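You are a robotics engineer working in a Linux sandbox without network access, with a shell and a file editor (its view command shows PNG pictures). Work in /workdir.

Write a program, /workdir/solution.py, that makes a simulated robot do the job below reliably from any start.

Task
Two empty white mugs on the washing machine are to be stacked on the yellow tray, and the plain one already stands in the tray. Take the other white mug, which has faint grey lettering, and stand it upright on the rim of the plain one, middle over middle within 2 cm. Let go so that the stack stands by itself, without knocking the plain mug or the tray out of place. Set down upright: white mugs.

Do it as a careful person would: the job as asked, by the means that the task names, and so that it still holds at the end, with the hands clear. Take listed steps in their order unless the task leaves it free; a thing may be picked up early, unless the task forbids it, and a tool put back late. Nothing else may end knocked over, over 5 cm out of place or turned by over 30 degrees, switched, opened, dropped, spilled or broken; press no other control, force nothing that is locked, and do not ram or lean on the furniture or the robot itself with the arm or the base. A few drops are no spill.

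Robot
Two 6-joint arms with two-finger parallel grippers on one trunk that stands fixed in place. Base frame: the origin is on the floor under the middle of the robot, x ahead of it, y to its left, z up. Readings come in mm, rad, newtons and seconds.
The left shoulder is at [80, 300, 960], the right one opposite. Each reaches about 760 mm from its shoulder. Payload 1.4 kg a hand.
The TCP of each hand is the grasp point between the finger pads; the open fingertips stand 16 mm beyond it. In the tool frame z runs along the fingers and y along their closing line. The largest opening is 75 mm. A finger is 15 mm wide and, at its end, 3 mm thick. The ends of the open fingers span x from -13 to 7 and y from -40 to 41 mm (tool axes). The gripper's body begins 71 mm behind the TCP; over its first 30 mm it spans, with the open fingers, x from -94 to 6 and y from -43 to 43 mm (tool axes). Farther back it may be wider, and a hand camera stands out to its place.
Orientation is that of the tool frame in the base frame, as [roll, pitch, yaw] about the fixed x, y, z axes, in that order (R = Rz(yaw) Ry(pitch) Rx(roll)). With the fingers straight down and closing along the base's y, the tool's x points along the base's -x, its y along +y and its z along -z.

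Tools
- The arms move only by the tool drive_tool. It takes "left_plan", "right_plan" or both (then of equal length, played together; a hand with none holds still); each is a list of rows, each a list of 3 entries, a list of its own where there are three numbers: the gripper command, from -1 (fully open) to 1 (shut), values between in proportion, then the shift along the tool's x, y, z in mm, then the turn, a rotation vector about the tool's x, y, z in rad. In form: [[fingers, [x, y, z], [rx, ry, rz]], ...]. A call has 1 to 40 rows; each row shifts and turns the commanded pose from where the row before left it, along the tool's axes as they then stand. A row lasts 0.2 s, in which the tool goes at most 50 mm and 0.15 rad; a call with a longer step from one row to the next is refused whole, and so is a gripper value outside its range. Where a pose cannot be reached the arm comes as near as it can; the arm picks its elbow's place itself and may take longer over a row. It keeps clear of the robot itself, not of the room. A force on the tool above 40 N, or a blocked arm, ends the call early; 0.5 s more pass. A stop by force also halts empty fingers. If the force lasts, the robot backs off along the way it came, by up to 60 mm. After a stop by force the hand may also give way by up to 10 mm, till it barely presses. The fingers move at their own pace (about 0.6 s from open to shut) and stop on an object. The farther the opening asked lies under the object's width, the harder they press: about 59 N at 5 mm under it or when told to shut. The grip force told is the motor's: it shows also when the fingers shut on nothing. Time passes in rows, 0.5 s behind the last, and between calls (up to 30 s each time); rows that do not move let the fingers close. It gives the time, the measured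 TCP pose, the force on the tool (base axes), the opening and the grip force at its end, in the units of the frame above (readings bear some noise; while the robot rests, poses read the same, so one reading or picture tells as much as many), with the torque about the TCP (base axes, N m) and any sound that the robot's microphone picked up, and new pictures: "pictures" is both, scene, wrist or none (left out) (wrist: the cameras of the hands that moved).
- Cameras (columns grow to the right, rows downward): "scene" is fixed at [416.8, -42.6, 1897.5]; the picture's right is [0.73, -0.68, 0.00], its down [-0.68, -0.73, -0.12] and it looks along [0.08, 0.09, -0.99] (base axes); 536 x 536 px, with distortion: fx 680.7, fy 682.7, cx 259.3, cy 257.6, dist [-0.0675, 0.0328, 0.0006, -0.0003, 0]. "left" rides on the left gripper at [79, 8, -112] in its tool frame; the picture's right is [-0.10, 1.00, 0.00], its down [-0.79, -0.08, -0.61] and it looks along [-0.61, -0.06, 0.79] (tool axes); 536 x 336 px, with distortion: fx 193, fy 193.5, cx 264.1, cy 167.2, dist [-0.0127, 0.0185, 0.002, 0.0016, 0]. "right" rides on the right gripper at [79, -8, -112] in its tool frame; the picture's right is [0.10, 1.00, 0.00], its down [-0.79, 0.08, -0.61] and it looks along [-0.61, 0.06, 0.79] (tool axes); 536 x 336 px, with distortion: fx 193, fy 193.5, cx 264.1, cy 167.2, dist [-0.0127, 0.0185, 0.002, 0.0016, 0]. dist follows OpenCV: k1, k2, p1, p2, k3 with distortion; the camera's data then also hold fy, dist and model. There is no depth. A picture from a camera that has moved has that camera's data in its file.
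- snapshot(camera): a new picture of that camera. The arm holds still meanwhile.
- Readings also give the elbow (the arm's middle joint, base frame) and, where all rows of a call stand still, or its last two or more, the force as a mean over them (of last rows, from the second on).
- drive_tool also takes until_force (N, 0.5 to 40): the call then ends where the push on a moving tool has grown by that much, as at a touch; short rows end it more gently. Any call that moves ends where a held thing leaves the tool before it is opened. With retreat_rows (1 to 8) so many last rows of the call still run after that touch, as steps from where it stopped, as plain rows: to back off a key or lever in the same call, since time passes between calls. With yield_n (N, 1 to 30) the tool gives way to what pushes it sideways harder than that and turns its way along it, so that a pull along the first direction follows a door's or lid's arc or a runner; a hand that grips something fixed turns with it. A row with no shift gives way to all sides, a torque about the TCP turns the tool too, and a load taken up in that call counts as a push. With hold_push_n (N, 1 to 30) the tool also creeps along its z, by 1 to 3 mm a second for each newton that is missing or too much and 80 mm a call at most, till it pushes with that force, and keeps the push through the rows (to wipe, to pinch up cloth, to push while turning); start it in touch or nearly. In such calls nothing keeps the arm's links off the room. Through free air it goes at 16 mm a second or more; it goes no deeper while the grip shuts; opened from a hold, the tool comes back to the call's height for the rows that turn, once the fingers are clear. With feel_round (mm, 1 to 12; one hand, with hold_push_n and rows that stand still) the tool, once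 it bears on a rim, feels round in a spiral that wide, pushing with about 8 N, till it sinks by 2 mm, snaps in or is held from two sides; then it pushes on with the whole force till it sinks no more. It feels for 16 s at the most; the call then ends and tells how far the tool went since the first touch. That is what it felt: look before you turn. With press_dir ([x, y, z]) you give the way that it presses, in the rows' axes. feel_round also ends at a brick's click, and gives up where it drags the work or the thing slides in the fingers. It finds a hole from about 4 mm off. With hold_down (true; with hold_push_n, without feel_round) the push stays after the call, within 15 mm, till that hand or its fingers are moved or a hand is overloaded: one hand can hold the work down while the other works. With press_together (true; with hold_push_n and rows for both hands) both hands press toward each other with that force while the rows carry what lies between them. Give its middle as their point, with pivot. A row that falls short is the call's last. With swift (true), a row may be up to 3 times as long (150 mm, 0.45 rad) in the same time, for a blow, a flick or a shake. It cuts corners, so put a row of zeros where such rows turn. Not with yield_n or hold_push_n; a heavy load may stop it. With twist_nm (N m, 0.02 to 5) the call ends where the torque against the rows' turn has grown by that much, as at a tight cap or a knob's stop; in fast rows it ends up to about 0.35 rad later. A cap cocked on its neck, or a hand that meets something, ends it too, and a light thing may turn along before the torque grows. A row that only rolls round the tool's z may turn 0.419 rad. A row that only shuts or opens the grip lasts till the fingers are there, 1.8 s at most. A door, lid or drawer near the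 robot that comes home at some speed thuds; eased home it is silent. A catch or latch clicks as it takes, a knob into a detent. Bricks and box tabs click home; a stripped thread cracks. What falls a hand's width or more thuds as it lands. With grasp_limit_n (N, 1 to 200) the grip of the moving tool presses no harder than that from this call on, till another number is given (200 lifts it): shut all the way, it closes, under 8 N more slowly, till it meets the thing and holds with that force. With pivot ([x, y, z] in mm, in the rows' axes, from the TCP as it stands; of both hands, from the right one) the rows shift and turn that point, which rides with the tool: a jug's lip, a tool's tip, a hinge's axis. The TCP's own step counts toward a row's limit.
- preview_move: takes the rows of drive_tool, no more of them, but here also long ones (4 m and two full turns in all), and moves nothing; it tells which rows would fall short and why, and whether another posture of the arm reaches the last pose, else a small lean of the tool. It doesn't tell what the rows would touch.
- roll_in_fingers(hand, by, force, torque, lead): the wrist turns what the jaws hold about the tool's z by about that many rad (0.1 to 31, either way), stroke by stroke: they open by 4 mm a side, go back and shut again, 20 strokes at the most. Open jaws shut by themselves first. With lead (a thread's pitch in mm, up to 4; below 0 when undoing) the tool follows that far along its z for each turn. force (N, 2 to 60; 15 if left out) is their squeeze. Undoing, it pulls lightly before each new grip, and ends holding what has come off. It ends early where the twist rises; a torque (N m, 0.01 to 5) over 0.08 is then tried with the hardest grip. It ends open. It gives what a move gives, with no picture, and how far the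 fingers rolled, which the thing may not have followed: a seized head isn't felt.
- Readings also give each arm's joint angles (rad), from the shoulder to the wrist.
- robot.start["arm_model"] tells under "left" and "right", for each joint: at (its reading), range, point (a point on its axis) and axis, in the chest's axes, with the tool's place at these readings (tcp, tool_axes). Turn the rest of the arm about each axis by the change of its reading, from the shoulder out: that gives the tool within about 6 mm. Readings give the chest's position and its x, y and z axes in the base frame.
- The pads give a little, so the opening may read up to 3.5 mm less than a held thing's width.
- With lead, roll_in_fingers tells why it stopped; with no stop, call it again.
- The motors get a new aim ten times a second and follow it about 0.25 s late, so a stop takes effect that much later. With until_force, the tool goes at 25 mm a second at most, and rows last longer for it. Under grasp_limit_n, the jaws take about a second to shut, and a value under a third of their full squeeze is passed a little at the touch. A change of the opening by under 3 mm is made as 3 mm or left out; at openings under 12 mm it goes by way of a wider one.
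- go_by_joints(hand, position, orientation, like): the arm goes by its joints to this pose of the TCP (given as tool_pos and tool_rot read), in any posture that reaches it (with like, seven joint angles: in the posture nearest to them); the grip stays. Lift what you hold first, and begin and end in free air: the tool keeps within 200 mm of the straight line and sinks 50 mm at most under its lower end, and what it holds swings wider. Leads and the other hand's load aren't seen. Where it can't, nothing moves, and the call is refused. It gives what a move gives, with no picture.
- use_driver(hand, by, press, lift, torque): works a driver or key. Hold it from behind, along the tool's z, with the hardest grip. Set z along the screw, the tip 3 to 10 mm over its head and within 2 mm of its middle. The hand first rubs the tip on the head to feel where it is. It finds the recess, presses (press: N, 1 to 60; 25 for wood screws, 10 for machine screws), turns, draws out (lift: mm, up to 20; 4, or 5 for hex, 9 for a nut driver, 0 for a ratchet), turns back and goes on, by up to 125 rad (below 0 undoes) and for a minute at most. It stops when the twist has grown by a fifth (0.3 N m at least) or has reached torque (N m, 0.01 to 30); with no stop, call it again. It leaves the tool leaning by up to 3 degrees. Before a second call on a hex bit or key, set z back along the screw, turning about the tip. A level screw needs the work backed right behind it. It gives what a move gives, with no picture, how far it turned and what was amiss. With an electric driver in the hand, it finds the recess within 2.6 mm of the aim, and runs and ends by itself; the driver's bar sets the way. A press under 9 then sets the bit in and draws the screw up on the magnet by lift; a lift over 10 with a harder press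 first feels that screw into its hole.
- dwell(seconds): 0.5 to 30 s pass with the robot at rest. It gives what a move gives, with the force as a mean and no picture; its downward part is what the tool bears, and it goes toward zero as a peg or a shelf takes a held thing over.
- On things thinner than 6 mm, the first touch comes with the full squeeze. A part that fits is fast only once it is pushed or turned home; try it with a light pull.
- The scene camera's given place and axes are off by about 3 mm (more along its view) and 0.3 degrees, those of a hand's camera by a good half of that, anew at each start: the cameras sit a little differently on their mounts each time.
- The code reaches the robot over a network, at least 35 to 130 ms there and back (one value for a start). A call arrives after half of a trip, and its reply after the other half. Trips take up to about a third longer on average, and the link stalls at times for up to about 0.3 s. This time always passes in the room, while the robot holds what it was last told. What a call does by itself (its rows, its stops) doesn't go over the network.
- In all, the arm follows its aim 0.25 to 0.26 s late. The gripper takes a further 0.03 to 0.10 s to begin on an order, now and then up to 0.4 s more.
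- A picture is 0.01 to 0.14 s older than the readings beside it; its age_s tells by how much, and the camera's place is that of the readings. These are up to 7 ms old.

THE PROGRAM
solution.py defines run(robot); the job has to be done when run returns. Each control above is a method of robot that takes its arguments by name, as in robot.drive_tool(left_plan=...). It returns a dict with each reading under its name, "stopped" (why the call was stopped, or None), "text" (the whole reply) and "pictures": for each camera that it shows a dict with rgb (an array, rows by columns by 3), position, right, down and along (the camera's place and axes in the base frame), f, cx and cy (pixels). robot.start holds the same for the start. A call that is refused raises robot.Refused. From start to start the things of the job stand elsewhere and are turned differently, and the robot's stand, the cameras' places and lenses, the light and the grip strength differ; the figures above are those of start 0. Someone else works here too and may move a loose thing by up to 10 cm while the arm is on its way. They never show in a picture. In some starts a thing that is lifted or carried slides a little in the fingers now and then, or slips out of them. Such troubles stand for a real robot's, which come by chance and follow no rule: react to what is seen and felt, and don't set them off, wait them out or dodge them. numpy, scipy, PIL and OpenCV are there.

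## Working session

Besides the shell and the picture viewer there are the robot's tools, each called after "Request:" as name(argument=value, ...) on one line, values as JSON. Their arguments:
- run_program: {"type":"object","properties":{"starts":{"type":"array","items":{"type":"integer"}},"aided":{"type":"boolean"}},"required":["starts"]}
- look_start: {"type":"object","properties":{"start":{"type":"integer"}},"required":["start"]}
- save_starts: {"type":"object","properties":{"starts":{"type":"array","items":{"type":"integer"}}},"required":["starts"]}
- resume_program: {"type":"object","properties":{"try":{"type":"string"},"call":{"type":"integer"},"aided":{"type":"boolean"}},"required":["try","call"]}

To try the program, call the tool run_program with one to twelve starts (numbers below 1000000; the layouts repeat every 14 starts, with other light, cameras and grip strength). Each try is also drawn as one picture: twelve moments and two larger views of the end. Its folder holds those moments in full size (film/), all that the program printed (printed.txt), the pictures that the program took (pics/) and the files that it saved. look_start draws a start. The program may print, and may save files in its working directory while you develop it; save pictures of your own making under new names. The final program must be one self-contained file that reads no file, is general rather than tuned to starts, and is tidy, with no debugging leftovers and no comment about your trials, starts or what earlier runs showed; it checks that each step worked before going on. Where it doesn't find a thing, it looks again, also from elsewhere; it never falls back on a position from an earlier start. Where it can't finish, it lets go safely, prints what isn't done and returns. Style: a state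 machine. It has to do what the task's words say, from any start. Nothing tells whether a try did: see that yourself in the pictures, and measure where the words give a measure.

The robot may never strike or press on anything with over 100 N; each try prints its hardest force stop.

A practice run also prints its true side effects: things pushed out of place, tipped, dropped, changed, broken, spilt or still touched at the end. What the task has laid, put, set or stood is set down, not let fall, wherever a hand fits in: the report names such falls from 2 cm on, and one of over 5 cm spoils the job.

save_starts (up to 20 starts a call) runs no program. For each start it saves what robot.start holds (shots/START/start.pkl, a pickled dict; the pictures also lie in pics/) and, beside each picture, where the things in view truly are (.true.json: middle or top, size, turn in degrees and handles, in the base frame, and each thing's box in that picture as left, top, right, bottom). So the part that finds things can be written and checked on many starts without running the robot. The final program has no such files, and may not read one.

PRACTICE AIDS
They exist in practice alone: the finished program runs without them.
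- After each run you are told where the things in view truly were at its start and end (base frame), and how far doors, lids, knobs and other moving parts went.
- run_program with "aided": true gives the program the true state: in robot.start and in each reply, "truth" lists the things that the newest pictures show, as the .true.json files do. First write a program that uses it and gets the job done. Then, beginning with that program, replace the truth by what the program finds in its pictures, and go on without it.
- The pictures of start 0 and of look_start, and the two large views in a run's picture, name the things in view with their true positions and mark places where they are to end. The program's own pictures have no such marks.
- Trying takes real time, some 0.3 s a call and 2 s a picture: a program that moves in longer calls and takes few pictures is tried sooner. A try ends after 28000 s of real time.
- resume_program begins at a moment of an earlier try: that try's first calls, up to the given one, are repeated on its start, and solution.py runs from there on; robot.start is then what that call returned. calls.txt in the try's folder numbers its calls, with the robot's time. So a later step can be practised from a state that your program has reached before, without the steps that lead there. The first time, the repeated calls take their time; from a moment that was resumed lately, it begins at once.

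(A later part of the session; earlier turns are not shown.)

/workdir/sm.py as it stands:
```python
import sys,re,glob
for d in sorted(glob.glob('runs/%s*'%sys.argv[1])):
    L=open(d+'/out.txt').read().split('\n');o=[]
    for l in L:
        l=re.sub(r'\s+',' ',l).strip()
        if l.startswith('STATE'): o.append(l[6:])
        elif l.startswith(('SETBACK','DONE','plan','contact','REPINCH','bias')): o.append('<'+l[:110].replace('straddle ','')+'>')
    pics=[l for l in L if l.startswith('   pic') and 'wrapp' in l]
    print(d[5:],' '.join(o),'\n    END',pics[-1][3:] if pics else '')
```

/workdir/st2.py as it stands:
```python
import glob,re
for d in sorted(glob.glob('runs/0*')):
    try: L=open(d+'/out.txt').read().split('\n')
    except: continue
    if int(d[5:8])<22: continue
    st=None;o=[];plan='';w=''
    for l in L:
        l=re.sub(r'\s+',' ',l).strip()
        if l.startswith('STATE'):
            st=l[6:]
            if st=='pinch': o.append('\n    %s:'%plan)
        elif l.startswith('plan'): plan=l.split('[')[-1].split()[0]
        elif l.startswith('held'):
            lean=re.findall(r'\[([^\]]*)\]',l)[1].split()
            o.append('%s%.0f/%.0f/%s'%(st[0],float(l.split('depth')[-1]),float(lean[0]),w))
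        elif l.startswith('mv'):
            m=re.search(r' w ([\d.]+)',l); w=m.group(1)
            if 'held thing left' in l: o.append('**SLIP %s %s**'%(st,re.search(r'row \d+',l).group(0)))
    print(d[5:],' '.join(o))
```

Request:
run_program(starts=[73,74,75,76,77,78,79,80,81,84,85,89], aided=true)

```text
start 73: the program ran to its end; ended at 55 s after 39 calls; force stops 0; side effects: none; picture: runs/027_start73/film.png
truly, at the start (base frame, mm): wrapped mug blank middle [591.0, -67.0, 898.0], turned 90.0 degrees; plain mug middle [567.0, 130.0, 902.0], turned 90.0 degrees; washing machine soap drawer middle [467.0, 236.0, 770.0], slid to 0.0 (shut 0.0, open 200.0); washing machine start button middle [384.0, -205.0, 760.0], slid to -0.0 (shut 0.0, open 2.0); tumble dryer start button middle [364.0, 435.0, 760.0], slid to -0.0 (shut 0.0, open 2.0); finished work tray middle [550.0, 130.0, 865.0], turned -180.0 degrees; washing machine power button middle [384.0, -100.0, 760.0], slid to -0.0 (shut 0.0, open 2.0); washing machine program dial middle [376.0, 55.0, 776.0], turned to -0.0 degrees (shut 0.0, open 315.0); tumble dryer power button middle [364.0, 540.0, 760.0], slid to -0.0 (shut 0.0, open 2.0); lint roller middle [520.0, 600.0, 876.0], turned 100.0 degrees; fabric softener middle [760.0, 170.0, 981.0], turned -100.0 degrees; laundry detergent middle [740.0, -70.0, 991.0], turned -90.0 degrees; lid middle [760.0, 170.0, 1098.0], turned -100.0 degrees
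truly, at the end (base frame, mm): wrapped mug blank middle [567.0, 133.0, 999.0], turned 107.0 degrees; plain mug middle [567.0, 130.0, 902.0], turned 90.0 degrees; washing machine start button middle [384.0, -205.0, 760.0], slid to -0.0 (shut 0.0, open 2.0); washing machine soap drawer middle [467.0, 236.0, 770.0], slid to 0.0 (shut 0.0, open 200.0); finished work tray middle [550.0, 130.0, 865.0], turned 180.0 degrees; washing machine power button middle [384.0, -100.0, 760.0], slid to -0.0 (shut 0.0, open 2.0); washing machine program dial middle [376.0, 55.0, 776.0], turned to -0.0 degrees (shut 0.0, open 315.0)
truly, parts that move: washing machine soap drawer slides from 0 (shut) to 200 (open) mm: 0 at the start, 0 to 0 on the way, 0 at the end; washing machine start button slides from 0 (shut) to 2 (open) mm: -0 at the start, -0 to -0 on the way, -0 at the end; tumble dryer start button slides from 0 (shut) to 2 (open) mm: -0 at the start, -0 to -0 on the way, -0 at the end; washing machine power button slides from 0 (shut) to 2 (open) mm: -0 at the start, -0 to -0 on the way, -0 at the end; washing machine program dial turns from 0 (shut) to 315 (open) degrees: -0 at the start, -0 to -0 on the way, -0 at the end; tumble dryer power button slides from 0 (shut) to 2 (open) mm: -0 at the start, -0 to -0 on the way, -0 at the end
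Setback: the hand's camera did not find the mug where it had been seen
Done: the mug stands on the plain one, 2 mm from its middle.

start 74: the program ran to its end; ended at 146 s after 111 calls; force stops 0; side effects: none; picture: runs/027_start74/film.png
truly, at the start (base frame, mm): wrapped mug blank middle [399.0, -141.0, 898.0], turned 90.0 degrees; plain mug middle [517.0, 130.0, 902.0], turned 90.0 degrees; washing machine soap drawer middle [417.0, 236.0, 770.0], slid to 0.0 (shut 0.0, open 200.0); washing machine start button middle [334.0, -205.0, 760.0], slid to -0.0 (shut 0.0, open 2.0); finished work tray middle [500.0, 130.0, 865.0], turned -180.0 degrees; washing machine power button middle [334.0, -100.0, 760.0], slid to -0.0 (shut 0.0, open 2.0); washing machine program dial middle [326.0, 55.0, 776.0], turned to -0.0 degrees (shut 0.0, open 315.0); tumble dryer power button middle [314.0, 540.0, 760.0], slid to -0.0 (shut 0.0, open 2.0); lint roller middle [470.0, 600.0, 876.0], turned 100.0 degrees; fabric softener middle [710.0, 170.0, 981.0], turned -100.0 degrees; laundry detergent middle [690.0, -70.0, 991.0], turned -90.0 degrees; lid middle [710.0, 170.0, 1098.0], turned -100.0 degrees; lid middle [690.0, -70.0, 1116.0], turned -90.0 degrees
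truly, at the end (base frame, mm): wrapped mug blank middle [503.0, 147.0, 999.0], turned 172.0 degrees; plain mug middle [517.0, 130.0, 902.0], turned 90.0 degrees; washing machine soap drawer middle [417.0, 236.0, 770.0], slid to 0.0 (shut 0.0, open 200.0); washing machine start button middle [334.0, -205.0, 760.0], slid to -0.0 (shut 0.0, open 2.0); finished work tray middle [500.0, 130.0, 865.0], turned 180.0 degrees; tumble dryer power button middle [314.0, 540.0, 760.0], slid to -0.0 (shut 0.0, open 2.0); washing machine power button middle [334.0, -100.0, 760.0], slid to -0.0 (shut 0.0, open 2.0); washing machine program dial middle [326.0, 55.0, 776.0], turned to -0.0 degrees (shut 0.0, open 315.0); fabric softener middle [710.0, 170.0, 981.0], turned -100.0 degrees; lid middle [710.0, 170.0, 1098.0], turned -100.0 degrees
truly, parts that move: washing machine soap drawer slides from 0 (shut) to 200 (open) mm: 0 at the start, 0 to 0 on the way, 0 at the end; washing machine start button slides from 0 (shut) to 2 (open) mm: -0 at the start, -0 to -0 on the way, -0 at the end; washing machine power button slides from 0 (shut) to 2 (open) mm: -0 at the start, -0 to -0 on the way, -0 at the end; washing machine program dial turns from 0 (shut) to 315 (open) degrees: -0 at the start, -0 to -0 on the way, -0 at the end; tumble dryer power button slides from 0 (shut) to 2 (open) mm: -0 at the start, -0 to -0 on the way, -0 at the end; tumble dryer start button slides from 0 (shut) to 2 (open) mm: -0 at the start, -0 to -0 on the way, -0 at the end
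Setback: the mug slid too far in the fingers as it was lifted
Setback: the arm halted (stopped in row 6 (left hand): the held thing left the tool; the commanded pose is now the measured one)
Setback: the mug was lost from its place as the fingers came down
Done: the mug stands on the plain one, 0 mm from its middle.

start 75: the program ran to its end; ended at 85 s after 64 calls; force stops 0; side effects: none; picture: runs/027_start75/film.png
truly, at the start (base frame, mm): wrapped mug blank middle [480.0, -152.0, 898.0], turned 90.0 degrees; plain mug middle [517.0, 130.0, 902.0], turned 90.0 degrees; washing machine soap drawer middle [417.0, 236.0, 770.0], slid to 0.0 (shut 0.0, open 200.0); washing machine start button middle [334.0, -205.0, 760.0], slid to -0.0 (shut 0.0, open 2.0); tumble dryer start button middle [314.0, 435.0, 760.0], slid to -0.0 (shut 0.0, open 2.0); finished work tray middle [500.0, 130.0, 865.0], turned -180.0 degrees; washing machine power button middle [334.0, -100.0, 760.0], slid to -0.0 (shut 0.0, open 2.0); washing machine program dial middle [326.0, 55.0, 776.0], turned to -0.0 degrees (shut 0.0, open 315.0); lint roller middle [470.0, 600.0, 876.0], turned 100.0 degrees; fabric softener middle [710.0, 170.0, 981.0], turned -100.0 degrees; laundry detergent middle [690.0, -70.0, 991.0], turned -90.0 degrees; lid middle [710.0, 170.0, 1098.0], turned -100.0 degrees; lid middle [690.0, -70.0, 1116.0], turned -90.0 degrees
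truly, at the end (base frame, mm): wrapped mug blank middle [517.0, 135.0, 999.0], turned 117.0 degrees; plain mug middle [517.0, 130.0, 902.0], turned 90.0 degrees; tumble dryer start button middle [314.0, 435.0, 760.0], slid to -0.0 (shut 0.0, open 2.0); washing machine start button middle [334.0, -205.0, 760.0], slid to -0.0 (shut 0.0, open 2.0); washing machine soap drawer middle [417.0, 236.0, 770.0], slid to 0.0 (shut 0.0, open 200.0); finished work tray middle [500.0, 130.0, 865.0], turned -180.0 degrees; washing machine power button middle [334.0, -100.0, 760.0], slid to -0.0 (shut 0.0, open 2.0); washing machine program dial middle [326.0, 55.0, 776.0], turned to -0.0 degrees (shut 0.0, open 315.0); lint roller middle [470.0, 600.0, 876.0], turned 100.0 degrees; fabric softener middle [710.0, 170.0, 981.0], turned -100.0 degrees; lid middle [710.0, 170.0, 1098.0], turned -100.0 degrees
truly, parts that move: washing machine soap drawer slides from 0 (shut) to 200 (open) mm: 0 at the start, 0 to 0 on the way, 0 at the end; washing machine start button slides from 0 (shut) to 2 (open) mm: -0 at the start, -0 to -0 on the way, -0 at the end; tumble dryer start button slides from 0 (shut) to 2 (open) mm: -0 at the start, -0 to -0 on the way, -0 at the end; washing machine power button slides from 0 (shut) to 2 (open) mm: -0 at the start, -0 to -0 on the way, -0 at the end; washing machine program dial turns from 0 (shut) to 315 (open) degrees: -0 at the start, -0 to -0 on the way, -0 at the end
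Setback: the arm halted (stopped in row 5 (right hand): the held thing left the tool; the commanded pose is now the measured one)
Done: the mug stands on the plain one, 4 mm from its middle.

start 76: the program ran to its end; ended at 68 s after 43 calls; force stops 0; side effects: none; picture: runs/027_start76/film.png
truly, at the start (base frame, mm): wrapped mug blank middle [535.0, -192.0, 898.0], turned 90.0 degrees; plain mug middle [517.0, 130.0, 902.0], turned 90.0 degrees; washing machine soap drawer middle [417.0, 236.0, 770.0], slid to 0.0 (shut 0.0, open 200.0); washing machine start button middle [334.0, -205.0, 760.0], slid to -0.0 (shut 0.0, open 2.0); finished work tray middle [500.0, 130.0, 865.0], turned -180.0 degrees; washing machine power button middle [334.0, -100.0, 760.0], slid to -0.0 (shut 0.0, open 2.0); washing machine program dial middle [326.0, 55.0, 776.0], turned to -0.0 degrees (shut 0.0, open 315.0); lint roller middle [470.0, 600.0, 876.0], turned 100.0 degrees; fabric softener middle [710.0, 170.0, 981.0], turned -100.0 degrees; laundry detergent middle [690.0, -70.0, 991.0], turned -90.0 degrees; lid middle [710.0, 170.0, 1098.0], turned -100.0 degrees; tumble dryer program dial middle [306.0, 695.0, 776.0], turned to -0.0 degrees (shut 0.0, open 315.0); lid middle [690.0, -70.0, 1116.0], turned -90.0 degrees
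truly, at the end (base frame, mm): wrapped mug blank middle [513.0, 144.0, 999.0], turned 122.0 degrees; plain mug middle [517.0, 130.0, 902.0], turned 90.0 degrees; washing machine soap drawer middle [417.0, 236.0, 770.0], slid to 0.0 (shut 0.0, open 200.0); washing machine start button middle [334.0, -205.0, 760.0], slid to -0.0 (shut 0.0, open 2.0); finished work tray middle [500.0, 130.0, 865.0], turned 180.0 degrees; washing machine power button middle [334.0, -100.0, 760.0], slid to -0.0 (shut 0.0, open 2.0); washing machine program dial middle [326.0, 55.0, 776.0], turned to -0.0 degrees (shut 0.0, open 315.0); lint roller middle [470.0, 600.0, 876.0], turned 100.0 degrees; tumble dryer program dial middle [306.0, 695.0, 776.0], turned to -0.0 degrees (shut 0.0, open 315.0); fabric softener middle [710.0, 170.0, 981.0], turned -100.0 degrees; lid middle [710.0, 170.0, 1098.0], turned -100.0 degrees
truly, parts that move: washing machine soap drawer slides from 0 (shut) to 200 (open) mm: 0 at the start, 0 to 0 on the way, 0 at the end; washing machine start button slides from 0 (shut) to 2 (open) mm: -0 at the start, -0 to -0 on the way, -0 at the end; washing machine power button slides from 0 (shut) to 2 (open) mm: -0 at the start, -0 to -0 on the way, -0 at the end; washing machine program dial turns from 0 (shut) to 315 (open) degrees: -0 at the start, -0 to -0 on the way, -0 at the end; tumble dryer program dial turns from 0 (shut) to 315 (open) degrees: -0 at the start, -0 to -0 on the way, -0 at the end
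Setback: the hand's camera did not find the mug where it had been seen
Done: the mug stands on the plain one, 5 mm from its middle.

start 77: the program ran to its end; ended at 108 s after 83 calls; force stops 0; side effects: none; picture: runs/027_start77/film.png
truly, at the start (base frame, mm): wrapped mug blank middle [380.0, -169.0, 898.0], turned 90.0 degrees; plain mug middle [517.0, 80.0, 902.0], turned 90.0 degrees; washing machine start button middle [334.0, -255.0, 760.0], slid to -0.0 (shut 0.0, open 2.0); washing machine soap drawer middle [417.0, 186.0, 770.0], slid to 0.0 (shut 0.0, open 200.0); tumble dryer start button middle [314.0, 385.0, 760.0], slid to -0.0 (shut 0.0, open 2.0); washing machine power button middle [334.0, -150.0, 760.0], slid to -0.0 (shut 0.0, open 2.0); tumble dryer power button middle [314.0, 490.0, 760.0], slid to -0.0 (shut 0.0, open 2.0); finished work tray middle [500.0, 80.0, 865.0], turned -180.0 degrees; lint roller middle [470.0, 550.0, 876.0], turned 100.0 degrees; washing machine program dial middle [326.0, 5.0, 776.0], turned to -0.0 degrees (shut 0.0, open 315.0); laundry detergent middle [690.0, -120.0, 991.0], turned -90.0 degrees; fabric softener middle [710.0, 120.0, 981.0], turned -100.0 degrees; lid middle [690.0, -120.0, 1116.0], turned -90.0 degrees; lid middle [710.0, 120.0, 1098.0], turned -100.0 degrees
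truly, at the end (base frame, mm): wrapped mug blank middle [515.0, 86.0, 999.0], turned 118.0 degrees; plain mug middle [517.0, 80.0, 902.0], turned 90.0 degrees; tumble dryer start button middle [314.0, 385.0, 760.0], slid to -0.0 (shut 0.0, open 2.0); washing machine start button middle [334.0, -255.0, 760.0], slid to -0.0 (shut 0.0, open 2.0); tumble dryer power button middle [314.0, 490.0, 760.0], slid to -0.0 (shut 0.0, open 2.0); washing machine soap drawer middle [417.0, 186.0, 770.0], slid to 0.0 (shut 0.0, open 200.0); washing machine power button middle [334.0, -150.0, 760.0], slid to -0.0 (shut 0.0, open 2.0); lint roller middle [470.0, 550.0, 876.0], turned 100.0 degrees; finished work tray middle [500.0, 80.0, 865.0], turned -180.0 degrees; washing machine program dial middle [326.0, 5.0, 776.0], turned to -0.0 degrees (shut 0.0, open 315.0); laundry detergent middle [690.0, -120.0, 991.0], turned -90.0 degrees; lid middle [690.0, -120.0, 1116.0], turned -90.0 degrees
truly, parts that move: washing machine start button slides from 0 (shut) to 2 (open) mm: -0 at the start, -0 to -0 on the way, -0 at the end; washing machine soap drawer slides from 0 (shut) to 200 (open) mm: 0 at the start, 0 to 0 on the way, 0 at the end; tumble dryer start button slides from 0 (shut) to 2 (open) mm: -0 at the start, -0 to -0 on the way, -0 at the end; washing machine power button slides from 0 (shut) to 2 (open) mm: -0 at the start, -0 to -0 on the way, -0 at the end; tumble dryer power button slides from 0 (shut) to 2 (open) mm: -0 at the start, -0 to -0 on the way, -0 at the end; washing machine program dial turns from 0 (shut) to 315 (open) degrees: -0 at the start, -0 to -0 on the way, -0 at the end
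Setback: the hand's camera did not find the mug where it had been seen
Done: the mug stands on the plain one, 2 mm from its middle.

start 78: the program ran to its end; ended at 80 s after 55 calls; force stops 0; side effects: none; picture: runs/027_start78/film.png
truly, at the start (base frame, mm): wrapped mug blank middle [546.0, -137.0, 898.0], turned 90.0 degrees; plain mug middle [567.0, 80.0, 902.0], turned 90.0 degrees; washing machine start button middle [384.0, -255.0, 760.0], slid to -0.0 (shut 0.0, open 2.0); tumble dryer start button middle [364.0, 385.0, 760.0], slid to -0.0 (shut 0.0, open 2.0); washing machine soap drawer middle [467.0, 186.0, 770.0], slid to 0.0 (shut 0.0, open 200.0); washing machine power button middle [384.0, -150.0, 760.0], slid to -0.0 (shut 0.0, open 2.0); tumble dryer power button middle [364.0, 490.0, 760.0], slid to -0.0 (shut 0.0, open 2.0); finished work tray middle [550.0, 80.0, 865.0], turned -180.0 degrees; washing machine program dial middle [376.0, 5.0, 776.0], turned to -0.0 degrees (shut 0.0, open 315.0); lint roller middle [520.0, 550.0, 876.0], turned 100.0 degrees; laundry detergent middle [740.0, -120.0, 991.0], turned -90.0 degrees; fabric softener middle [760.0, 120.0, 981.0], turned -100.0 degrees
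truly, at the end (base frame, mm): wrapped mug blank middle [571.0, 78.0, 999.0], turned 95.0 degrees; plain mug middle [567.0, 80.0, 902.0], turned 90.0 degrees; washing machine start button middle [384.0, -255.0, 760.0], slid to -0.0 (shut 0.0, open 2.0); washing machine power button middle [384.0, -150.0, 760.0], slid to -0.0 (shut 0.0, open 2.0); washing machine soap drawer middle [467.0, 186.0, 770.0], slid to 0.0 (shut 0.0, open 200.0); lint roller middle [520.0, 550.0, 876.0], turned 100.0 degrees; finished work tray middle [550.0, 80.0, 865.0], turned -180.0 degrees; washing machine program dial middle [376.0, 5.0, 776.0], turned to -0.0 degrees (shut 0.0, open 315.0)
truly, parts that move: washing machine start button slides from 0 (shut) to 2 (open) mm: -0 at the start, -0 to -0 on the way, -0 at the end; tumble dryer start button slides from 0 (shut) to 2 (open) mm: -0 at the start, -0 to -0 on the way, -0 at the end; washing machine soap drawer slides from 0 (shut) to 200 (open) mm: 0 at the start, 0 to 0 on the way, 0 at the end; washing machine power button slides from 0 (shut) to 2 (open) mm: -0 at the start, -0 to -0 on the way, -0 at the end; tumble dryer power button slides from 0 (shut) to 2 (open) mm: -0 at the start, -0 to -0 on the way, -0 at the end; washing machine program dial turns from 0 (shut) to 315 (open) degrees: -0 at the start, -0 to -0 on the way, -0 at the end
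Setback: the hand's camera did not find the mug where it had been seen
Done: the mug stands on the plain one, 7 mm from its middle.

start 79: the program ran to its end; ended at 65 s after 50 calls; force stops 0; side effects: none; picture: runs/027_start79/film.png
truly, at the start (base frame, mm): wrapped mug blank middle [542.0, -67.0, 898.0], turned 90.0 degrees; plain mug middle [517.0, 130.0, 902.0], turned 90.0 degrees; washing machine soap drawer middle [417.0, 236.0, 770.0], slid to 0.0 (shut 0.0, open 200.0); washing machine start button middle [334.0, -205.0, 760.0], slid to -0.0 (shut 0.0, open 2.0); finished work tray middle [500.0, 130.0, 865.0], turned -180.0 degrees; washing machine power button middle [334.0, -100.0, 760.0], slid to -0.0 (shut 0.0, open 2.0); washing machine program dial middle [326.0, 55.0, 776.0], turned to -0.0 degrees (shut 0.0, open 315.0); lint roller middle [470.0, 600.0, 876.0], turned 100.0 degrees; fabric softener middle [710.0, 170.0, 981.0], turned -100.0 degrees; laundry detergent middle [690.0, -70.0, 991.0], turned -90.0 degrees; lid middle [710.0, 170.0, 1098.0], turned -100.0 degrees; lid middle [690.0, -70.0, 1116.0], turned -90.0 degrees
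truly, at the end (base frame, mm): wrapped mug blank middle [517.0, 131.0, 999.0], turned 93.0 degrees; plain mug middle [517.0, 130.0, 902.0], turned 90.0 degrees; washing machine start button middle [334.0, -205.0, 760.0], slid to -0.0 (shut 0.0, open 2.0); washing machine soap drawer middle [417.0, 236.0, 770.0], slid to 0.0 (shut 0.0, open 200.0); finished work tray middle [500.0, 130.0, 865.0], turned 180.0 degrees; washing machine power button middle [334.0, -100.0, 760.0], slid to -0.0 (shut 0.0, open 2.0); washing machine program dial middle [326.0, 55.0, 776.0], turned to -0.0 degrees (shut 0.0, open 315.0); fabric softener middle [710.0, 170.0, 981.0], turned -100.0 degrees; lid middle [710.0, 170.0, 1098.0], turned -100.0 degrees
truly, parts that move: washing machine soap drawer slides from 0 (shut) to 200 (open) mm: 0 at the start, 0 to 0 on the way, 0 at the end; washing machine start button slides from 0 (shut) to 2 (open) mm: -0 at the start, -0 to -0 on the way, -0 at the end; washing machine power button slides from 0 (shut) to 2 (open) mm: -0 at the start, -0 to -0 on the way, -0 at the end; washing machine program dial turns from 0 (shut) to 315 (open) degrees: -0 at the start, -0 to -0 on the way, -0 at the end
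Setback: the hand's camera did not find the mug where it had been seen
Done: the mug stands on the plain one, 1 mm from its middle.

start 80: the program ran to its end; ended at 78 s after 52 calls; force stops 0; side effects: none; picture: runs/027_start80/film.png
truly, at the start (base frame, mm): wrapped mug blank middle [465.0, -191.0, 898.0], turned 90.0 degrees; plain mug middle [567.0, 80.0, 902.0], turned 90.0 degrees; washing machine start button middle [384.0, -255.0, 760.0], slid to -0.0 (shut 0.0, open 2.0); tumble dryer start button middle [364.0, 385.0, 760.0], slid to -0.0 (shut 0.0, open 2.0); washing machine soap drawer middle [467.0, 186.0, 770.0], slid to 0.0 (shut 0.0, open 200.0); washing machine power button middle [384.0, -150.0, 760.0], slid to -0.0 (shut 0.0, open 2.0); tumble dryer power button middle [364.0, 490.0, 760.0], slid to -0.0 (shut 0.0, open 2.0); finished work tray middle [550.0, 80.0, 865.0], turned -180.0 degrees; lint roller middle [520.0, 550.0, 876.0], turned 100.0 degrees; washing machine program dial middle [376.0, 5.0, 776.0], turned to -0.0 degrees (shut 0.0, open 315.0); tumble dryer program dial middle [356.0, 645.0, 776.0], turned to -0.0 degrees (shut 0.0, open 315.0); laundry detergent middle [740.0, -120.0, 991.0], turned -90.0 degrees; fabric softener middle [760.0, 120.0, 981.0], turned -100.0 degrees
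truly, at the end (base frame, mm): wrapped mug blank middle [561.0, 90.0, 999.0], turned 122.0 degrees; plain mug middle [567.0, 80.0, 902.0], turned 90.0 degrees; washing machine start button middle [384.0, -255.0, 760.0], slid to -0.0 (shut 0.0, open 2.0); washing machine power button middle [384.0, -150.0, 760.0], slid to -0.0 (shut 0.0, open 2.0); washing machine soap drawer middle [467.0, 186.0, 770.0], slid to 0.0 (shut 0.0, open 200.0); lint roller middle [520.0, 550.0, 876.0], turned 100.0 degrees; finished work tray middle [550.0, 80.0, 865.0], turned -180.0 degrees; washing machine program dial middle [376.0, 5.0, 776.0], turned to -0.0 degrees (shut 0.0, open 315.0)
truly, parts that move: washing machine start button slides from 0 (shut) to 2 (open) mm: -0 at the start, -0 to -0 on the way, -0 at the end; tumble dryer start button slides from 0 (shut) to 2 (open) mm: -0 at the start, -0 to -0 on the way, -0 at the end; washing machine soap drawer slides from 0 (shut) to 200 (open) mm: 0 at the start, 0 to 0 on the way, 0 at the end; washing machine power button slides from 0 (shut) to 2 (open) mm: -0 at the start, -0 to -0 on the way, -0 at the end; tumble dryer power button slides from 0 (shut) to 2 (open) mm: -0 at the start, -0 to -0 on the way, -0 at the end; washing machine program dial turns from 0 (shut) to 315 (open) degrees: -0 at the start, -0 to -0 on the way, -0 at the end; tumble dryer program dial turns from 0 (shut) to 315 (open) degrees: -0 at the start, -0 to -0 on the way, -0 at the end
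Setback: the arm halted (stopped in row 8 (left hand): the held thing left the tool; the commanded pose is now the measured one)
Done: the mug stands on the plain one, 4 mm from its middle.

start 81: the program ran to its end; ended at 46 s after 38 calls; force stops 0; side effects: none; picture: runs/027_start81/film.png
truly, at the start (base frame, mm): wrapped mug blank middle [572.0, -87.0, 898.0], turned 90.0 degrees; plain mug middle [617.0, 180.0, 902.0], turned 90.0 degrees; washing machine soap drawer middle [517.0, 286.0, 770.0], slid to 0.0 (shut 0.0, open 200.0); washing machine start button middle [434.0, -155.0, 760.0], slid to -0.0 (shut 0.0, open 2.0); washing machine program dial middle [426.0, 105.0, 776.0], turned to -0.0 degrees (shut 0.0, open 315.0); tumble dryer start button middle [414.0, 485.0, 760.0], slid to -0.0 (shut 0.0, open 2.0); finished work tray middle [600.0, 180.0, 865.0], turned -180.0 degrees; washing machine power button middle [434.0, -50.0, 760.0], slid to -0.0 (shut 0.0, open 2.0); tumble dryer power button middle [414.0, 590.0, 760.0], slid to -0.0 (shut 0.0, open 2.0); lint roller middle [570.0, 650.0, 876.0], turned 100.0 degrees; fabric softener middle [810.0, 220.0, 981.0], turned -100.0 degrees
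truly, at the end (base frame, mm): wrapped mug blank middle [618.0, 186.0, 999.0], turned 108.0 degrees; plain mug middle [617.0, 180.0, 902.0], turned 90.0 degrees; washing machine soap drawer middle [517.0, 286.0, 770.0], slid to 0.0 (shut 0.0, open 200.0); washing machine start button middle [434.0, -155.0, 760.0], slid to -0.0 (shut 0.0, open 2.0); washing machine program dial middle [426.0, 105.0, 776.0], turned to -0.0 degrees (shut 0.0, open 315.0); finished work tray middle [600.0, 180.0, 865.0], turned -180.0 degrees; washing machine power button middle [434.0, -50.0, 760.0], slid to -0.0 (shut 0.0, open 2.0)
truly, parts that move: washing machine soap drawer slides from 0 (shut) to 200 (open) mm: 0 at the start, 0 to 0 on the way, 0 at the end; washing machine start button slides from 0 (shut) to 2 (open) mm: -0 at the start, -0 to -0 on the way, -0 at the end; washing machine program dial turns from 0 (shut) to 315 (open) degrees: -0 at the start, -0 to -0 on the way, -0 at the end; tumble dryer start button slides from 0 (shut) to 2 (open) mm: -0 at the start, -0 to -0 on the way, -0 at the end; washing machine power button slides from 0 (shut) to 2 (open) mm: -0 at the start, -0 to -0 on the way, -0 at the end; tumble dryer power button slides from 0 (shut) to 2 (open) mm: -0 at the start, -0 to -0 on the way, -0 at the end
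Done: the mug stands on the plain one, 2 mm from its middle.

start 84: the program ran to its end; ended at 82 s after 64 calls; force stops 0; side effects: none; picture: runs/027_start84/film.png
truly, at the start (base frame, mm): wrapped mug blank middle [582.0, -97.0, 898.0], turned 90.0 degrees; plain mug middle [617.0, 130.0, 902.0], turned 90.0 degrees; washing machine start button middle [434.0, -205.0, 760.0], slid to -0.0 (shut 0.0, open 2.0); washing machine soap drawer middle [517.0, 236.0, 770.0], slid to 0.0 (shut 0.0, open 200.0); tumble dryer start button middle [414.0, 435.0, 760.0], slid to -0.0 (shut 0.0, open 2.0); washing machine power button middle [434.0, -100.0, 760.0], slid to -0.0 (shut 0.0, open 2.0); finished work tray middle [600.0, 130.0, 865.0], turned -180.0 degrees; washing machine program dial middle [426.0, 55.0, 776.0], turned to -0.0 degrees (shut 0.0, open 315.0); tumble dryer power button middle [414.0, 540.0, 760.0], slid to -0.0 (shut 0.0, open 2.0); lint roller middle [570.0, 600.0, 876.0], turned 100.0 degrees; fabric softener middle [810.0, 170.0, 981.0], turned -100.0 degrees
truly, at the end (base frame, mm): wrapped mug blank middle [623.0, 133.0, 999.0], turned 106.0 degrees; plain mug middle [617.0, 130.0, 902.0], turned 90.0 degrees; washing machine start button middle [434.0, -205.0, 760.0], slid to -0.0 (shut 0.0, open 2.0); washing machine soap drawer middle [517.0, 236.0, 770.0], slid to 0.0 (shut 0.0, open 200.0); washing machine power button middle [434.0, -100.0, 760.0], slid to -0.0 (shut 0.0, open 2.0); washing machine program dial middle [426.0, 55.0, 776.0], turned to -0.0 degrees (shut 0.0, open 315.0); finished work tray middle [600.0, 130.0, 865.0], turned 180.0 degrees; lint roller middle [570.0, 600.0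, 876.0], turned 100.0 degrees
truly, parts that move: washing machine start button slides from 0 (shut) to 2 (open) mm: -0 at the start, -0 to -0 on the way, -0 at the end; washing machine soap drawer slides from 0 (shut) to 200 (open) mm: 0 at the start, 0 to 0 on the way, 0 at the end; tumble dryer start button slides from 0 (shut) to 2 (open) mm: -0 at the start, -0 to -0 on the way, -0 at the end; washing machine power button slides from 0 (shut) to 2 (open) mm: -0 at the start, -0 to -0 on the way, -0 at the end; washing machine program dial turns from 0 (shut) to 315 (open) degrees: -0 at the start, -0 to -0 on the way, -0 at the end; tumble dryer power button slides from 0 (shut) to 2 (open) mm: -0 at the start, -0 to -0 on the way, -0 at the end
Setback: the arm halted (stopped in row 7 (left hand): the held thing left the tool; the commanded pose is now the measured one)
Done: the mug stands on the plain one, 7 mm from its middle.

start 85: the program ran to its end; ended at 156 s after 129 calls; force stops 0; side effects: none; picture: runs/027_start85/film.png
truly, at the start (base frame, mm): wrapped mug blank middle [484.0, -225.0, 898.0], turned 90.0 degrees; plain mug middle [517.0, 80.0, 902.0], turned 90.0 degrees; washing machine start button middle [334.0, -255.0, 760.0], slid to -0.0 (shut 0.0, open 2.0); washing machine soap drawer middle [417.0, 186.0, 770.0], slid to 0.0 (shut 0.0, open 200.0); tumble dryer start button middle [314.0, 385.0, 760.0], slid to -0.0 (shut 0.0, open 2.0); washing machine power button middle [334.0, -150.0, 760.0], slid to -0.0 (shut 0.0, open 2.0); finished work tray middle [500.0, 80.0, 865.0], turned -180.0 degrees; lint roller middle [470.0, 550.0, 876.0], turned 100.0 degrees; washing machine program dial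 middle [326.0, 5.0, 776.0], turned to -0.0 degrees (shut 0.0, open 315.0); fabric softener middle [710.0, 120.0, 981.0], turned -100.0 degrees; lid middle [710.0, 120.0, 1098.0], turned -100.0 degrees; laundry detergent middle [690.0, -120.0, 991.0], turned -90.0 degrees
truly, at the end (base frame, mm): wrapped mug blank middle [517.0, 86.0, 999.0], turned 108.0 degrees; plain mug middle [517.0, 80.0, 902.0], turned 90.0 degrees; washing machine start button middle [334.0, -255.0, 760.0], slid to -0.0 (shut 0.0, open 2.0); washing machine soap drawer middle [417.0, 186.0, 770.0], slid to 0.0 (shut 0.0, open 200.0); washing machine power button middle [334.0, -150.0, 760.0], slid to -0.0 (shut 0.0, open 2.0); lint roller middle [470.0, 550.0, 876.0], turned 100.0 degrees; finished work tray middle [500.0, 80.0, 865.0], turned -180.0 degrees; washing machine program dial middle [326.0, 5.0, 776.0], turned to -0.0 degrees (shut 0.0, open 315.0); laundry detergent middle [690.0, -120.0, 991.0], turned -90.0 degrees; lid middle [690.0, -120.0, 1116.0], turned -90.0 degrees
truly, parts that move: washing machine start button slides from 0 (shut) to 2 (open) mm: -0 at the start, -0 to -0 on the way, -0 at the end; washing machine soap drawer slides from 0 (shut) to 200 (open) mm: 0 at the start, 0 to 0 on the way, 0 at the end; tumble dryer start button slides from 0 (shut) to 2 (open) mm: -0 at the start, -0 to -0 on the way, -0 at the end; washing machine power button slides from 0 (shut) to 2 (open) mm: -0 at the start, -0 to -0 on the way, -0 at the end; washing machine program dial turns from 0 (shut) to 315 (open) degrees: -0 at the start, -0 to -0 on the way, -0 at the end
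Setback: the mug was lost from its place as the fingers came down
Done: the mug stands on the plain one, 2 mm from its middle.

start 89: the program ran to its end; ended at 57 s after 45 calls; force stops 0; side effects: none; picture: runs/027_start89/film.png
truly, at the start (base frame, mm): wrapped mug blank middle [480.0, -152.0, 898.0], turned 90.0 degrees; plain mug middle [517.0, 130.0, 902.0], turned 90.0 degrees; washing machine soap drawer middle [417.0, 236.0, 770.0], slid to 0.0 (shut 0.0, open 200.0); washing machine start button middle [334.0, -205.0, 760.0], slid to -0.0 (shut 0.0, open 2.0); finished work tray middle [500.0, 130.0, 865.0], turned -180.0 degrees; washing machine power button middle [334.0, -100.0, 760.0], slid to -0.0 (shut 0.0, open 2.0); washing machine program dial middle [326.0, 55.0, 776.0], turned to -0.0 degrees (shut 0.0, open 315.0); lint roller middle [470.0, 600.0, 876.0], turned 100.0 degrees; fabric softener middle [710.0, 170.0, 981.0], turned -100.0 degrees; laundry detergent middle [690.0, -70.0, 991.0], turned -90.0 degrees; lid middle [710.0, 170.0, 1098.0], turned -100.0 degrees; lid middle [690.0, -70.0, 1116.0], turned -90.0 degrees
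truly, at the end (base frame, mm): wrapped mug blank middle [518.0, 126.0, 999.0], turned 80.0 degrees; plain mug middle [517.0, 130.0, 902.0], turned 90.0 degrees; washing machine start button middle [334.0, -205.0, 760.0], slid to -0.0 (shut 0.0, open 2.0); washing machine soap drawer middle [417.0, 236.0, 770.0], slid to 0.0 (shut 0.0, open 200.0); finished work tray middle [500.0, 130.0, 865.0], turned 180.0 degrees; washing machine power button middle [334.0, -100.0, 760.0], slid to -0.0 (shut 0.0, open 2.0); washing machine program dial middle [326.0, 55.0, 776.0], turned to -0.0 degrees (shut 0.0, open 315.0); fabric softener middle [710.0, 170.0, 981.0], turned -100.0 degrees; lid middle [710.0, 170.0, 1098.0], turned -100.0 degrees
truly, parts that move: washing machine soap drawer slides from 0 (shut) to 200 (open) mm: 0 at the start, 0 to 0 on the way, 0 at the end; washing machine start button slides from 0 (shut) to 2 (open) mm: -0 at the start, -0 to -0 on the way, -0 at the end; washing machine power button slides from 0 (shut) to 2 (open) mm: -0 at the start, -0 to -0 on the way, -0 at the end; washing machine program dial turns from 0 (shut) to 315 (open) degrees: -0 at the start, -0 to -0 on the way, -0 at the end
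Done: the mug stands on the plain one, 2 mm from its middle.
```

```bash
cd /workdir && python3 sm.py 027 | sed 's/the arm halted (stopped in//; s/: the held thing left.*now >/ SLIP>/' | cut -c1-900; python3 st2.py | sed -n '/^027/,$p' | cut -c1-150
```

```text
027_start73 clear_view survey plan <plan handle 0 [551.4 131.8 951. ] left 1 [ 39. -31.7 -24.4]> approach <SETBACK the hand's camera did not find the mug where it had been seen> withdraw survey plan <plan handle 0 [551.4 131.8 951. ] left 1 [ 42. -33.8 -24.5]> approach straddle <bias [ 0.1 17.3 -16.2] [-2.7 2.2]> pinch lift carry align lower <contact gap 13.9> release withdraw survey inspect <DONE 2.338758492857099> 
    END pic 16 scene  wrapp [551 128 951] yaw 17 tilt 0 plain [550 130 854] yaw 0 tilt 0
027_start74 clear_view survey plan <plan handle 3 [505.2 126.1 951. ] left 1 [ 50. -29.5 -26.5]> approach straddle <bias [ 6.8 -8.5 -0.1] [ 1.9 -1.3]> pinch lift <SETBACK the mug slid too far in the fingers as it was lifted> put_back <SETBACK  row 6 (left hand) SLIP> withdraw survey plan <plan handle 27 [505.2 126.1 951. ] left -1 [ 46. -54.9 3.8]> approach straddle <SETBACK the mug was lost from its place as the fingers came down> withdraw survey plan <plan handle 27 [436.9 -67.3 850. ] right -1 [56. 15.7 26.5]> approach straddle <bias [9.4 4.6 8.3] [5.8 0.8]> pinch lift carry align lower release withdraw survey plan <plan handle 33 [505.2 126.1 951. ] left -1 [ 46. -48.4 3.8]> approach straddle <bias [ 4.7 -6.7 0.2] [ 1.6 -0.7]> pinch lift carry align find_plain carry align lower <contact gap 0.1> release withdraw survey inspect <DONE 0.39568357739512616> 
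    END pic 41 scene  wrapp [501 130 951] yaw 82 tilt 0 plain [500 130 854] yaw 0 tilt 0
027_start75 clear_view survey plan <plan handle 0 [474.3 -74.4 850. ] right -1 [56. 14.5 33.7]> approach straddle <bias [ -2. -10.2 -10.3] [-2. -2.4]> pinch lift carry <SETBACK  row 5 (right hand): the held thing left the tool; the commanded pose is now> withdraw survey plan <plan handle 15 [501. 126.9 951. ] left 1 [ 46. -21.7 -16.6]> approach straddle <bias [-4.1 -8.9 3.9] [ 1.8 -2.1]> pinch lift carry align lower <contact gap -1.4> release withdraw survey inspect <DONE 3.7799213897122113> 
    END pic 21 scene  wrapp [502 127 951] yaw 27 tilt 0 plain [500 130 854] yaw 0 tilt 0
027_start76 clear_view survey plan <plan handle 0 [477.7 -78.3 850. ] right 1 [56. 18.3 32.9]> approach <SETBACK the hand's camera did not find the mug where it had been seen> withdraw survey plan <plan handle 6 [495.2 127.6 951. ] right 1 [33. 17.9 48.3]> approach straddle <bias [ 1. -12.1 -14.9] [-0.6 -6.6]> pinch lift carry align lower <contact gap 6.6> release withdraw survey inspect <DONE 4.551026777011434> 
    END pic 16 scene  wrapp [499 135 951] yaw 32 tilt 0 plain [500 130 854] yaw 0 tilt 0
027_start77 clear_view survey plan <plan handle -6 [505.1 79.1 951. ] left 1 [ 50. -42.9 -11.8]> approach <SETBACK the hand's camera did not find the mug where it had been seen> withdraw survey plan <plan handle 6 [ 401.6 -187.7 850. ] right -1 [56. 6. 11.8]> approach straddle <bias [4.9 2.7 0.5] [-0.5 2.4]> pinch lift carry align lower release withdraw survey plan <plan handle 6 [505.1 79.1 951. ] left 1 [ 50. -31. -11.8]> approach straddle <bias [ 3.8 -7.6 -3.5] [3.2 1.1]> pinch lift carry align lower <contact gap -3.7> release withdraw survey inspect <DONE 2.189547191028482> 
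    END pic 27 scene  wrapp [500 78 951] yaw 28 tilt 0 plain [500 80 854] yaw 0 tilt 0
027_start78 clear_view survey plan <plan handle 0 [549.5 84.8 951. ] left 1 [ 39. -29.2 -29.4]> approach <SETBACK the hand's camera did not find the mug where it had been seen> withdraw survey plan <plan handle 3 [549.5 84.8 951. ] left 1 [ 39. -30.9 -29.4]> approach straddle <bias [ 7.8 28.4 -41.2] [-4.1 7.9]> pinch <REPINCH 8.6 34.0> straddle <bias [ 10.9 33.8 -37.5] [-2.9 6.8]> pinch lift carry align lower <contact gap 10.5> release withdraw survey inspect <DONE 7.24917457126185> 
    END pic 20 scene  wrapp [554 77 951] yaw 5 tilt 0 plain [550 80 854] yaw 0 tilt 0
027_start79 clear_view survey plan <plan handle 0 [503.2 130.3 951. ] left 1 [ 50. -24.2 -36.1]> approach <SETBACK the hand's camera did not find the mug where it had been seen> withdraw survey plan <plan handle 6 [503.2 130.3 951. ] left 1 [ 50. -29.3 -36.1]> approach straddle <bias [ 3.4 3.2 -4.6] [-0.2 -0.5]> pinch lift carry align lower <contact gap 4.6> release withdraw survey inspect <DONE 0.830532543242494> 
    END pic 16 scene  wrapp [500 130 951] yaw 3 tilt 0 plain [500 130 854] yaw 0 tilt 0
027_start80 clear_view survey plan <plan handle 0 [548.6 80.3 951. ] left 1 [ 42. -28.3 -9.9]> approach straddle <bias [ -2.2 10. -14.7] [-1. 2.3]> pinch lift <SETBACK  row 8 (left hand) SLIP> withdraw survey plan <plan handle 12 [548.6 80.3 951. ] left 1 [ 42. -23.3 -9.9]> approach straddle <bias [ -2.9 9.5 -12.9] [-1.2 2.1]> pinch lift carry align lower <contact gap -2.7> release withdraw survey inspect <DONE 3.8646028180506926> 
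    END pic 20 scene  wrapp [547 81 951] yaw 32 tilt 0 plain [550 80 854] yaw 0 tilt 0
027_start81 clear_view survey plan <plan handle 0 [600.5 178.3 951. ] left 1 [ 36. -34.4 -18.5]> approach straddle <bias [-0.6 -4.3 -1.9] [1.2 0.7]> pinch lift carry align lower <contact gap 0.2> release withdraw survey inspect <DONE 2.418817540357641> 
    END pic 14 scene  wrapp [602 181 951] yaw 18 tilt 0 plain [600 180 854] yaw 0 tilt 0
027_start84 clear_view survey plan <plan handle -3 [600.8 139.4 951. ] left 1 [ 33. -34. -22.4]> approach straddle <bias [ -1.5 25.3 -28. ] [-5.7 2. ]> pinch lift <SETBACK  row 7 (left hand) SLIP> withdraw survey plan <plan handle 6 [600.8 139.4 951. ] left 1 [ 33. -23.9 -22.4]> approach straddle <bias [ -0.7 23.9 -26.7] [-5.5 2.6]> pinch lift carry align lower <contact gap 1.3> release withdraw survey inspect <DONE 7.461714940584399> 
    END pic 22 scene  wrapp [607 128 951] yaw 16 tilt 0 plain [600 130 854] yaw 0 tilt 0
027_start85 clear_view survey plan <plan handle 3 [ 448. -132.3 850. ] right -1 [56. 4.1 17.9]> approach straddle <bias [ 2.1 -3.7 7.9] [3.1 1.7]> pinch lift carry align lower release withdraw survey plan <plan handle 15 [497.1 75.7 951. ] left 1 [ 50. -14.1 -22.5]> approach straddle <SETBACK the mug was lost from its place as the fingers came down> withdraw survey plan <plan handle 9 [ 493.6 -117.5 850. ] right -1 [56. 8.3 27.9]> approach straddle <bias [-2.1 -6.2 8.1] [1.8 0.9]> pinch lift carry align lower release withdraw survey plan <plan handle 27 [497.2 75.6 951. ] left 1 [ 46. -10. -22.5]> approach straddle <bias [ -1.1 -11.3 -0.2] [ 0.4 -2.3]> pinch lift carry align lower <contact gap -0.1> release withdraw survey inspect <DONE 2.428350368054116> 
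    END pic 39 scene  wrapp [501 81 951] yaw 18 tilt 0 plain [500 80 854] yaw 0 tilt 0
027_start89 clear_view survey plan <plan handle 3 [507.6 134.4 951. ] left 1 [ 46. -33.6 -45.5]> approach straddle <bias [ 5. -4.8 4.4] [ 1.6 -2.3]> pinch lift carry align lower <contact gap -0.9> release withdraw survey inspect <DONE 2.300293572918778> 
    END pic 14 scene  wrapp [501 129 951] yaw -10 tilt 0 plain [500 130 854] yaw 0 tilt 0
027_start73 
    42.: p10/-2/5.7 l10/-0/5.7 c11/-2/5.7 a10/-2/5.7 a11/-3/5.7 l11/-3/5.7
027_start74 
    50.: p17/-0/6.6 l-6/14/1.4 **SLIP put_back row 6** 
    56.: p21/0/6.4 l21/-1/6.4 a21/-1/6.4 a21/0/6.4 
    46.: p14/-0/6.8 l14/-2/6.6 c12/-4/5.9 a5/-8/5.0 a5/-8/5.0 f4/-8/5.0 a5/-8/5.0 a5/-8/5.0 l5/-8/5.0
027_start75 
    56.: p21/0/5.8 l22/-1/5.8 **SLIP carry row 5** 
    46.: p15/-1/6.1 l15/-1/6.1 c16/-1/6.1 a14/-3/5.4 a14/-3/5.4 l16/-5/5.4
027_start76 
    33.: p4/2/5.0 l4/1/5.0 c5/0/5.0 a5/1/5.0 a4/-0/5.0 l4/-0/5.0
027_start77 
    56.: p22/-0/6.3 l22/-1/6.3 a22/-1/6.3 a21/0/6.3 
    50.: p16/0/6.0 l16/1/6.0 c15/0/6.0 a15/0/6.0 a16/-1/6.0 l16/-1/6.0
027_start78 
    39.: 
    39.: p7/-0/6.5 l8/-2/6.5 c7/-2/6.5 a8/-2/6.5 a8/-2/6.5 l8/-2/6.5
027_start79 
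    50.: p18/-0/6.7 l18/-1/6.7 c18/-0/6.7 a18/-1/6.7 a18/-1/6.7 l18/-1/6.7
027_start80 
    42.: p12/-0/6.9 **SLIP lift row 8** 
    42.: p12/-2/6.6 l12/-1/6.6 c10/-4/6.0 a8/-7/5.1 a9/-8/5.1 l10/-9/5.1
027_start81 
    36.: p8/0/7.1 l8/-0/7.1 c10/-2/7.1 a9/-1/7.1 a8/-0/7.1 l8/-0/7.1
027_start84 
    33.: p5/1/6.4 **SLIP lift row 7** 
    33.: p7/-2/7.0 l8/-4/7.0 c7/-2/7.0 a8/-4/7.0 a8/-4/7.0 a7/-3/7.0 l5/-4/6.4
027_start85 
    56.: p20/1/6.2 l20/-1/6.2 a20/-1/6.2 a19/1/6.2 
    56.: p20/0/6.4 l20/-1/6.4 a20/-1/6.4 a20/-1/6.4 
    46.: p15/-1/7.1 l15/-2/6.9 c16/-2/6.9 a16/-2/6.9 a16/-2/6.9 l16/-3/6.7
027_start89 
    46.: p15/-0/7.0 l15/-0/7.0 c15/-0/7.0 a15/-1/7.0 a15/-1/7.0 l15/-0/7.0
```

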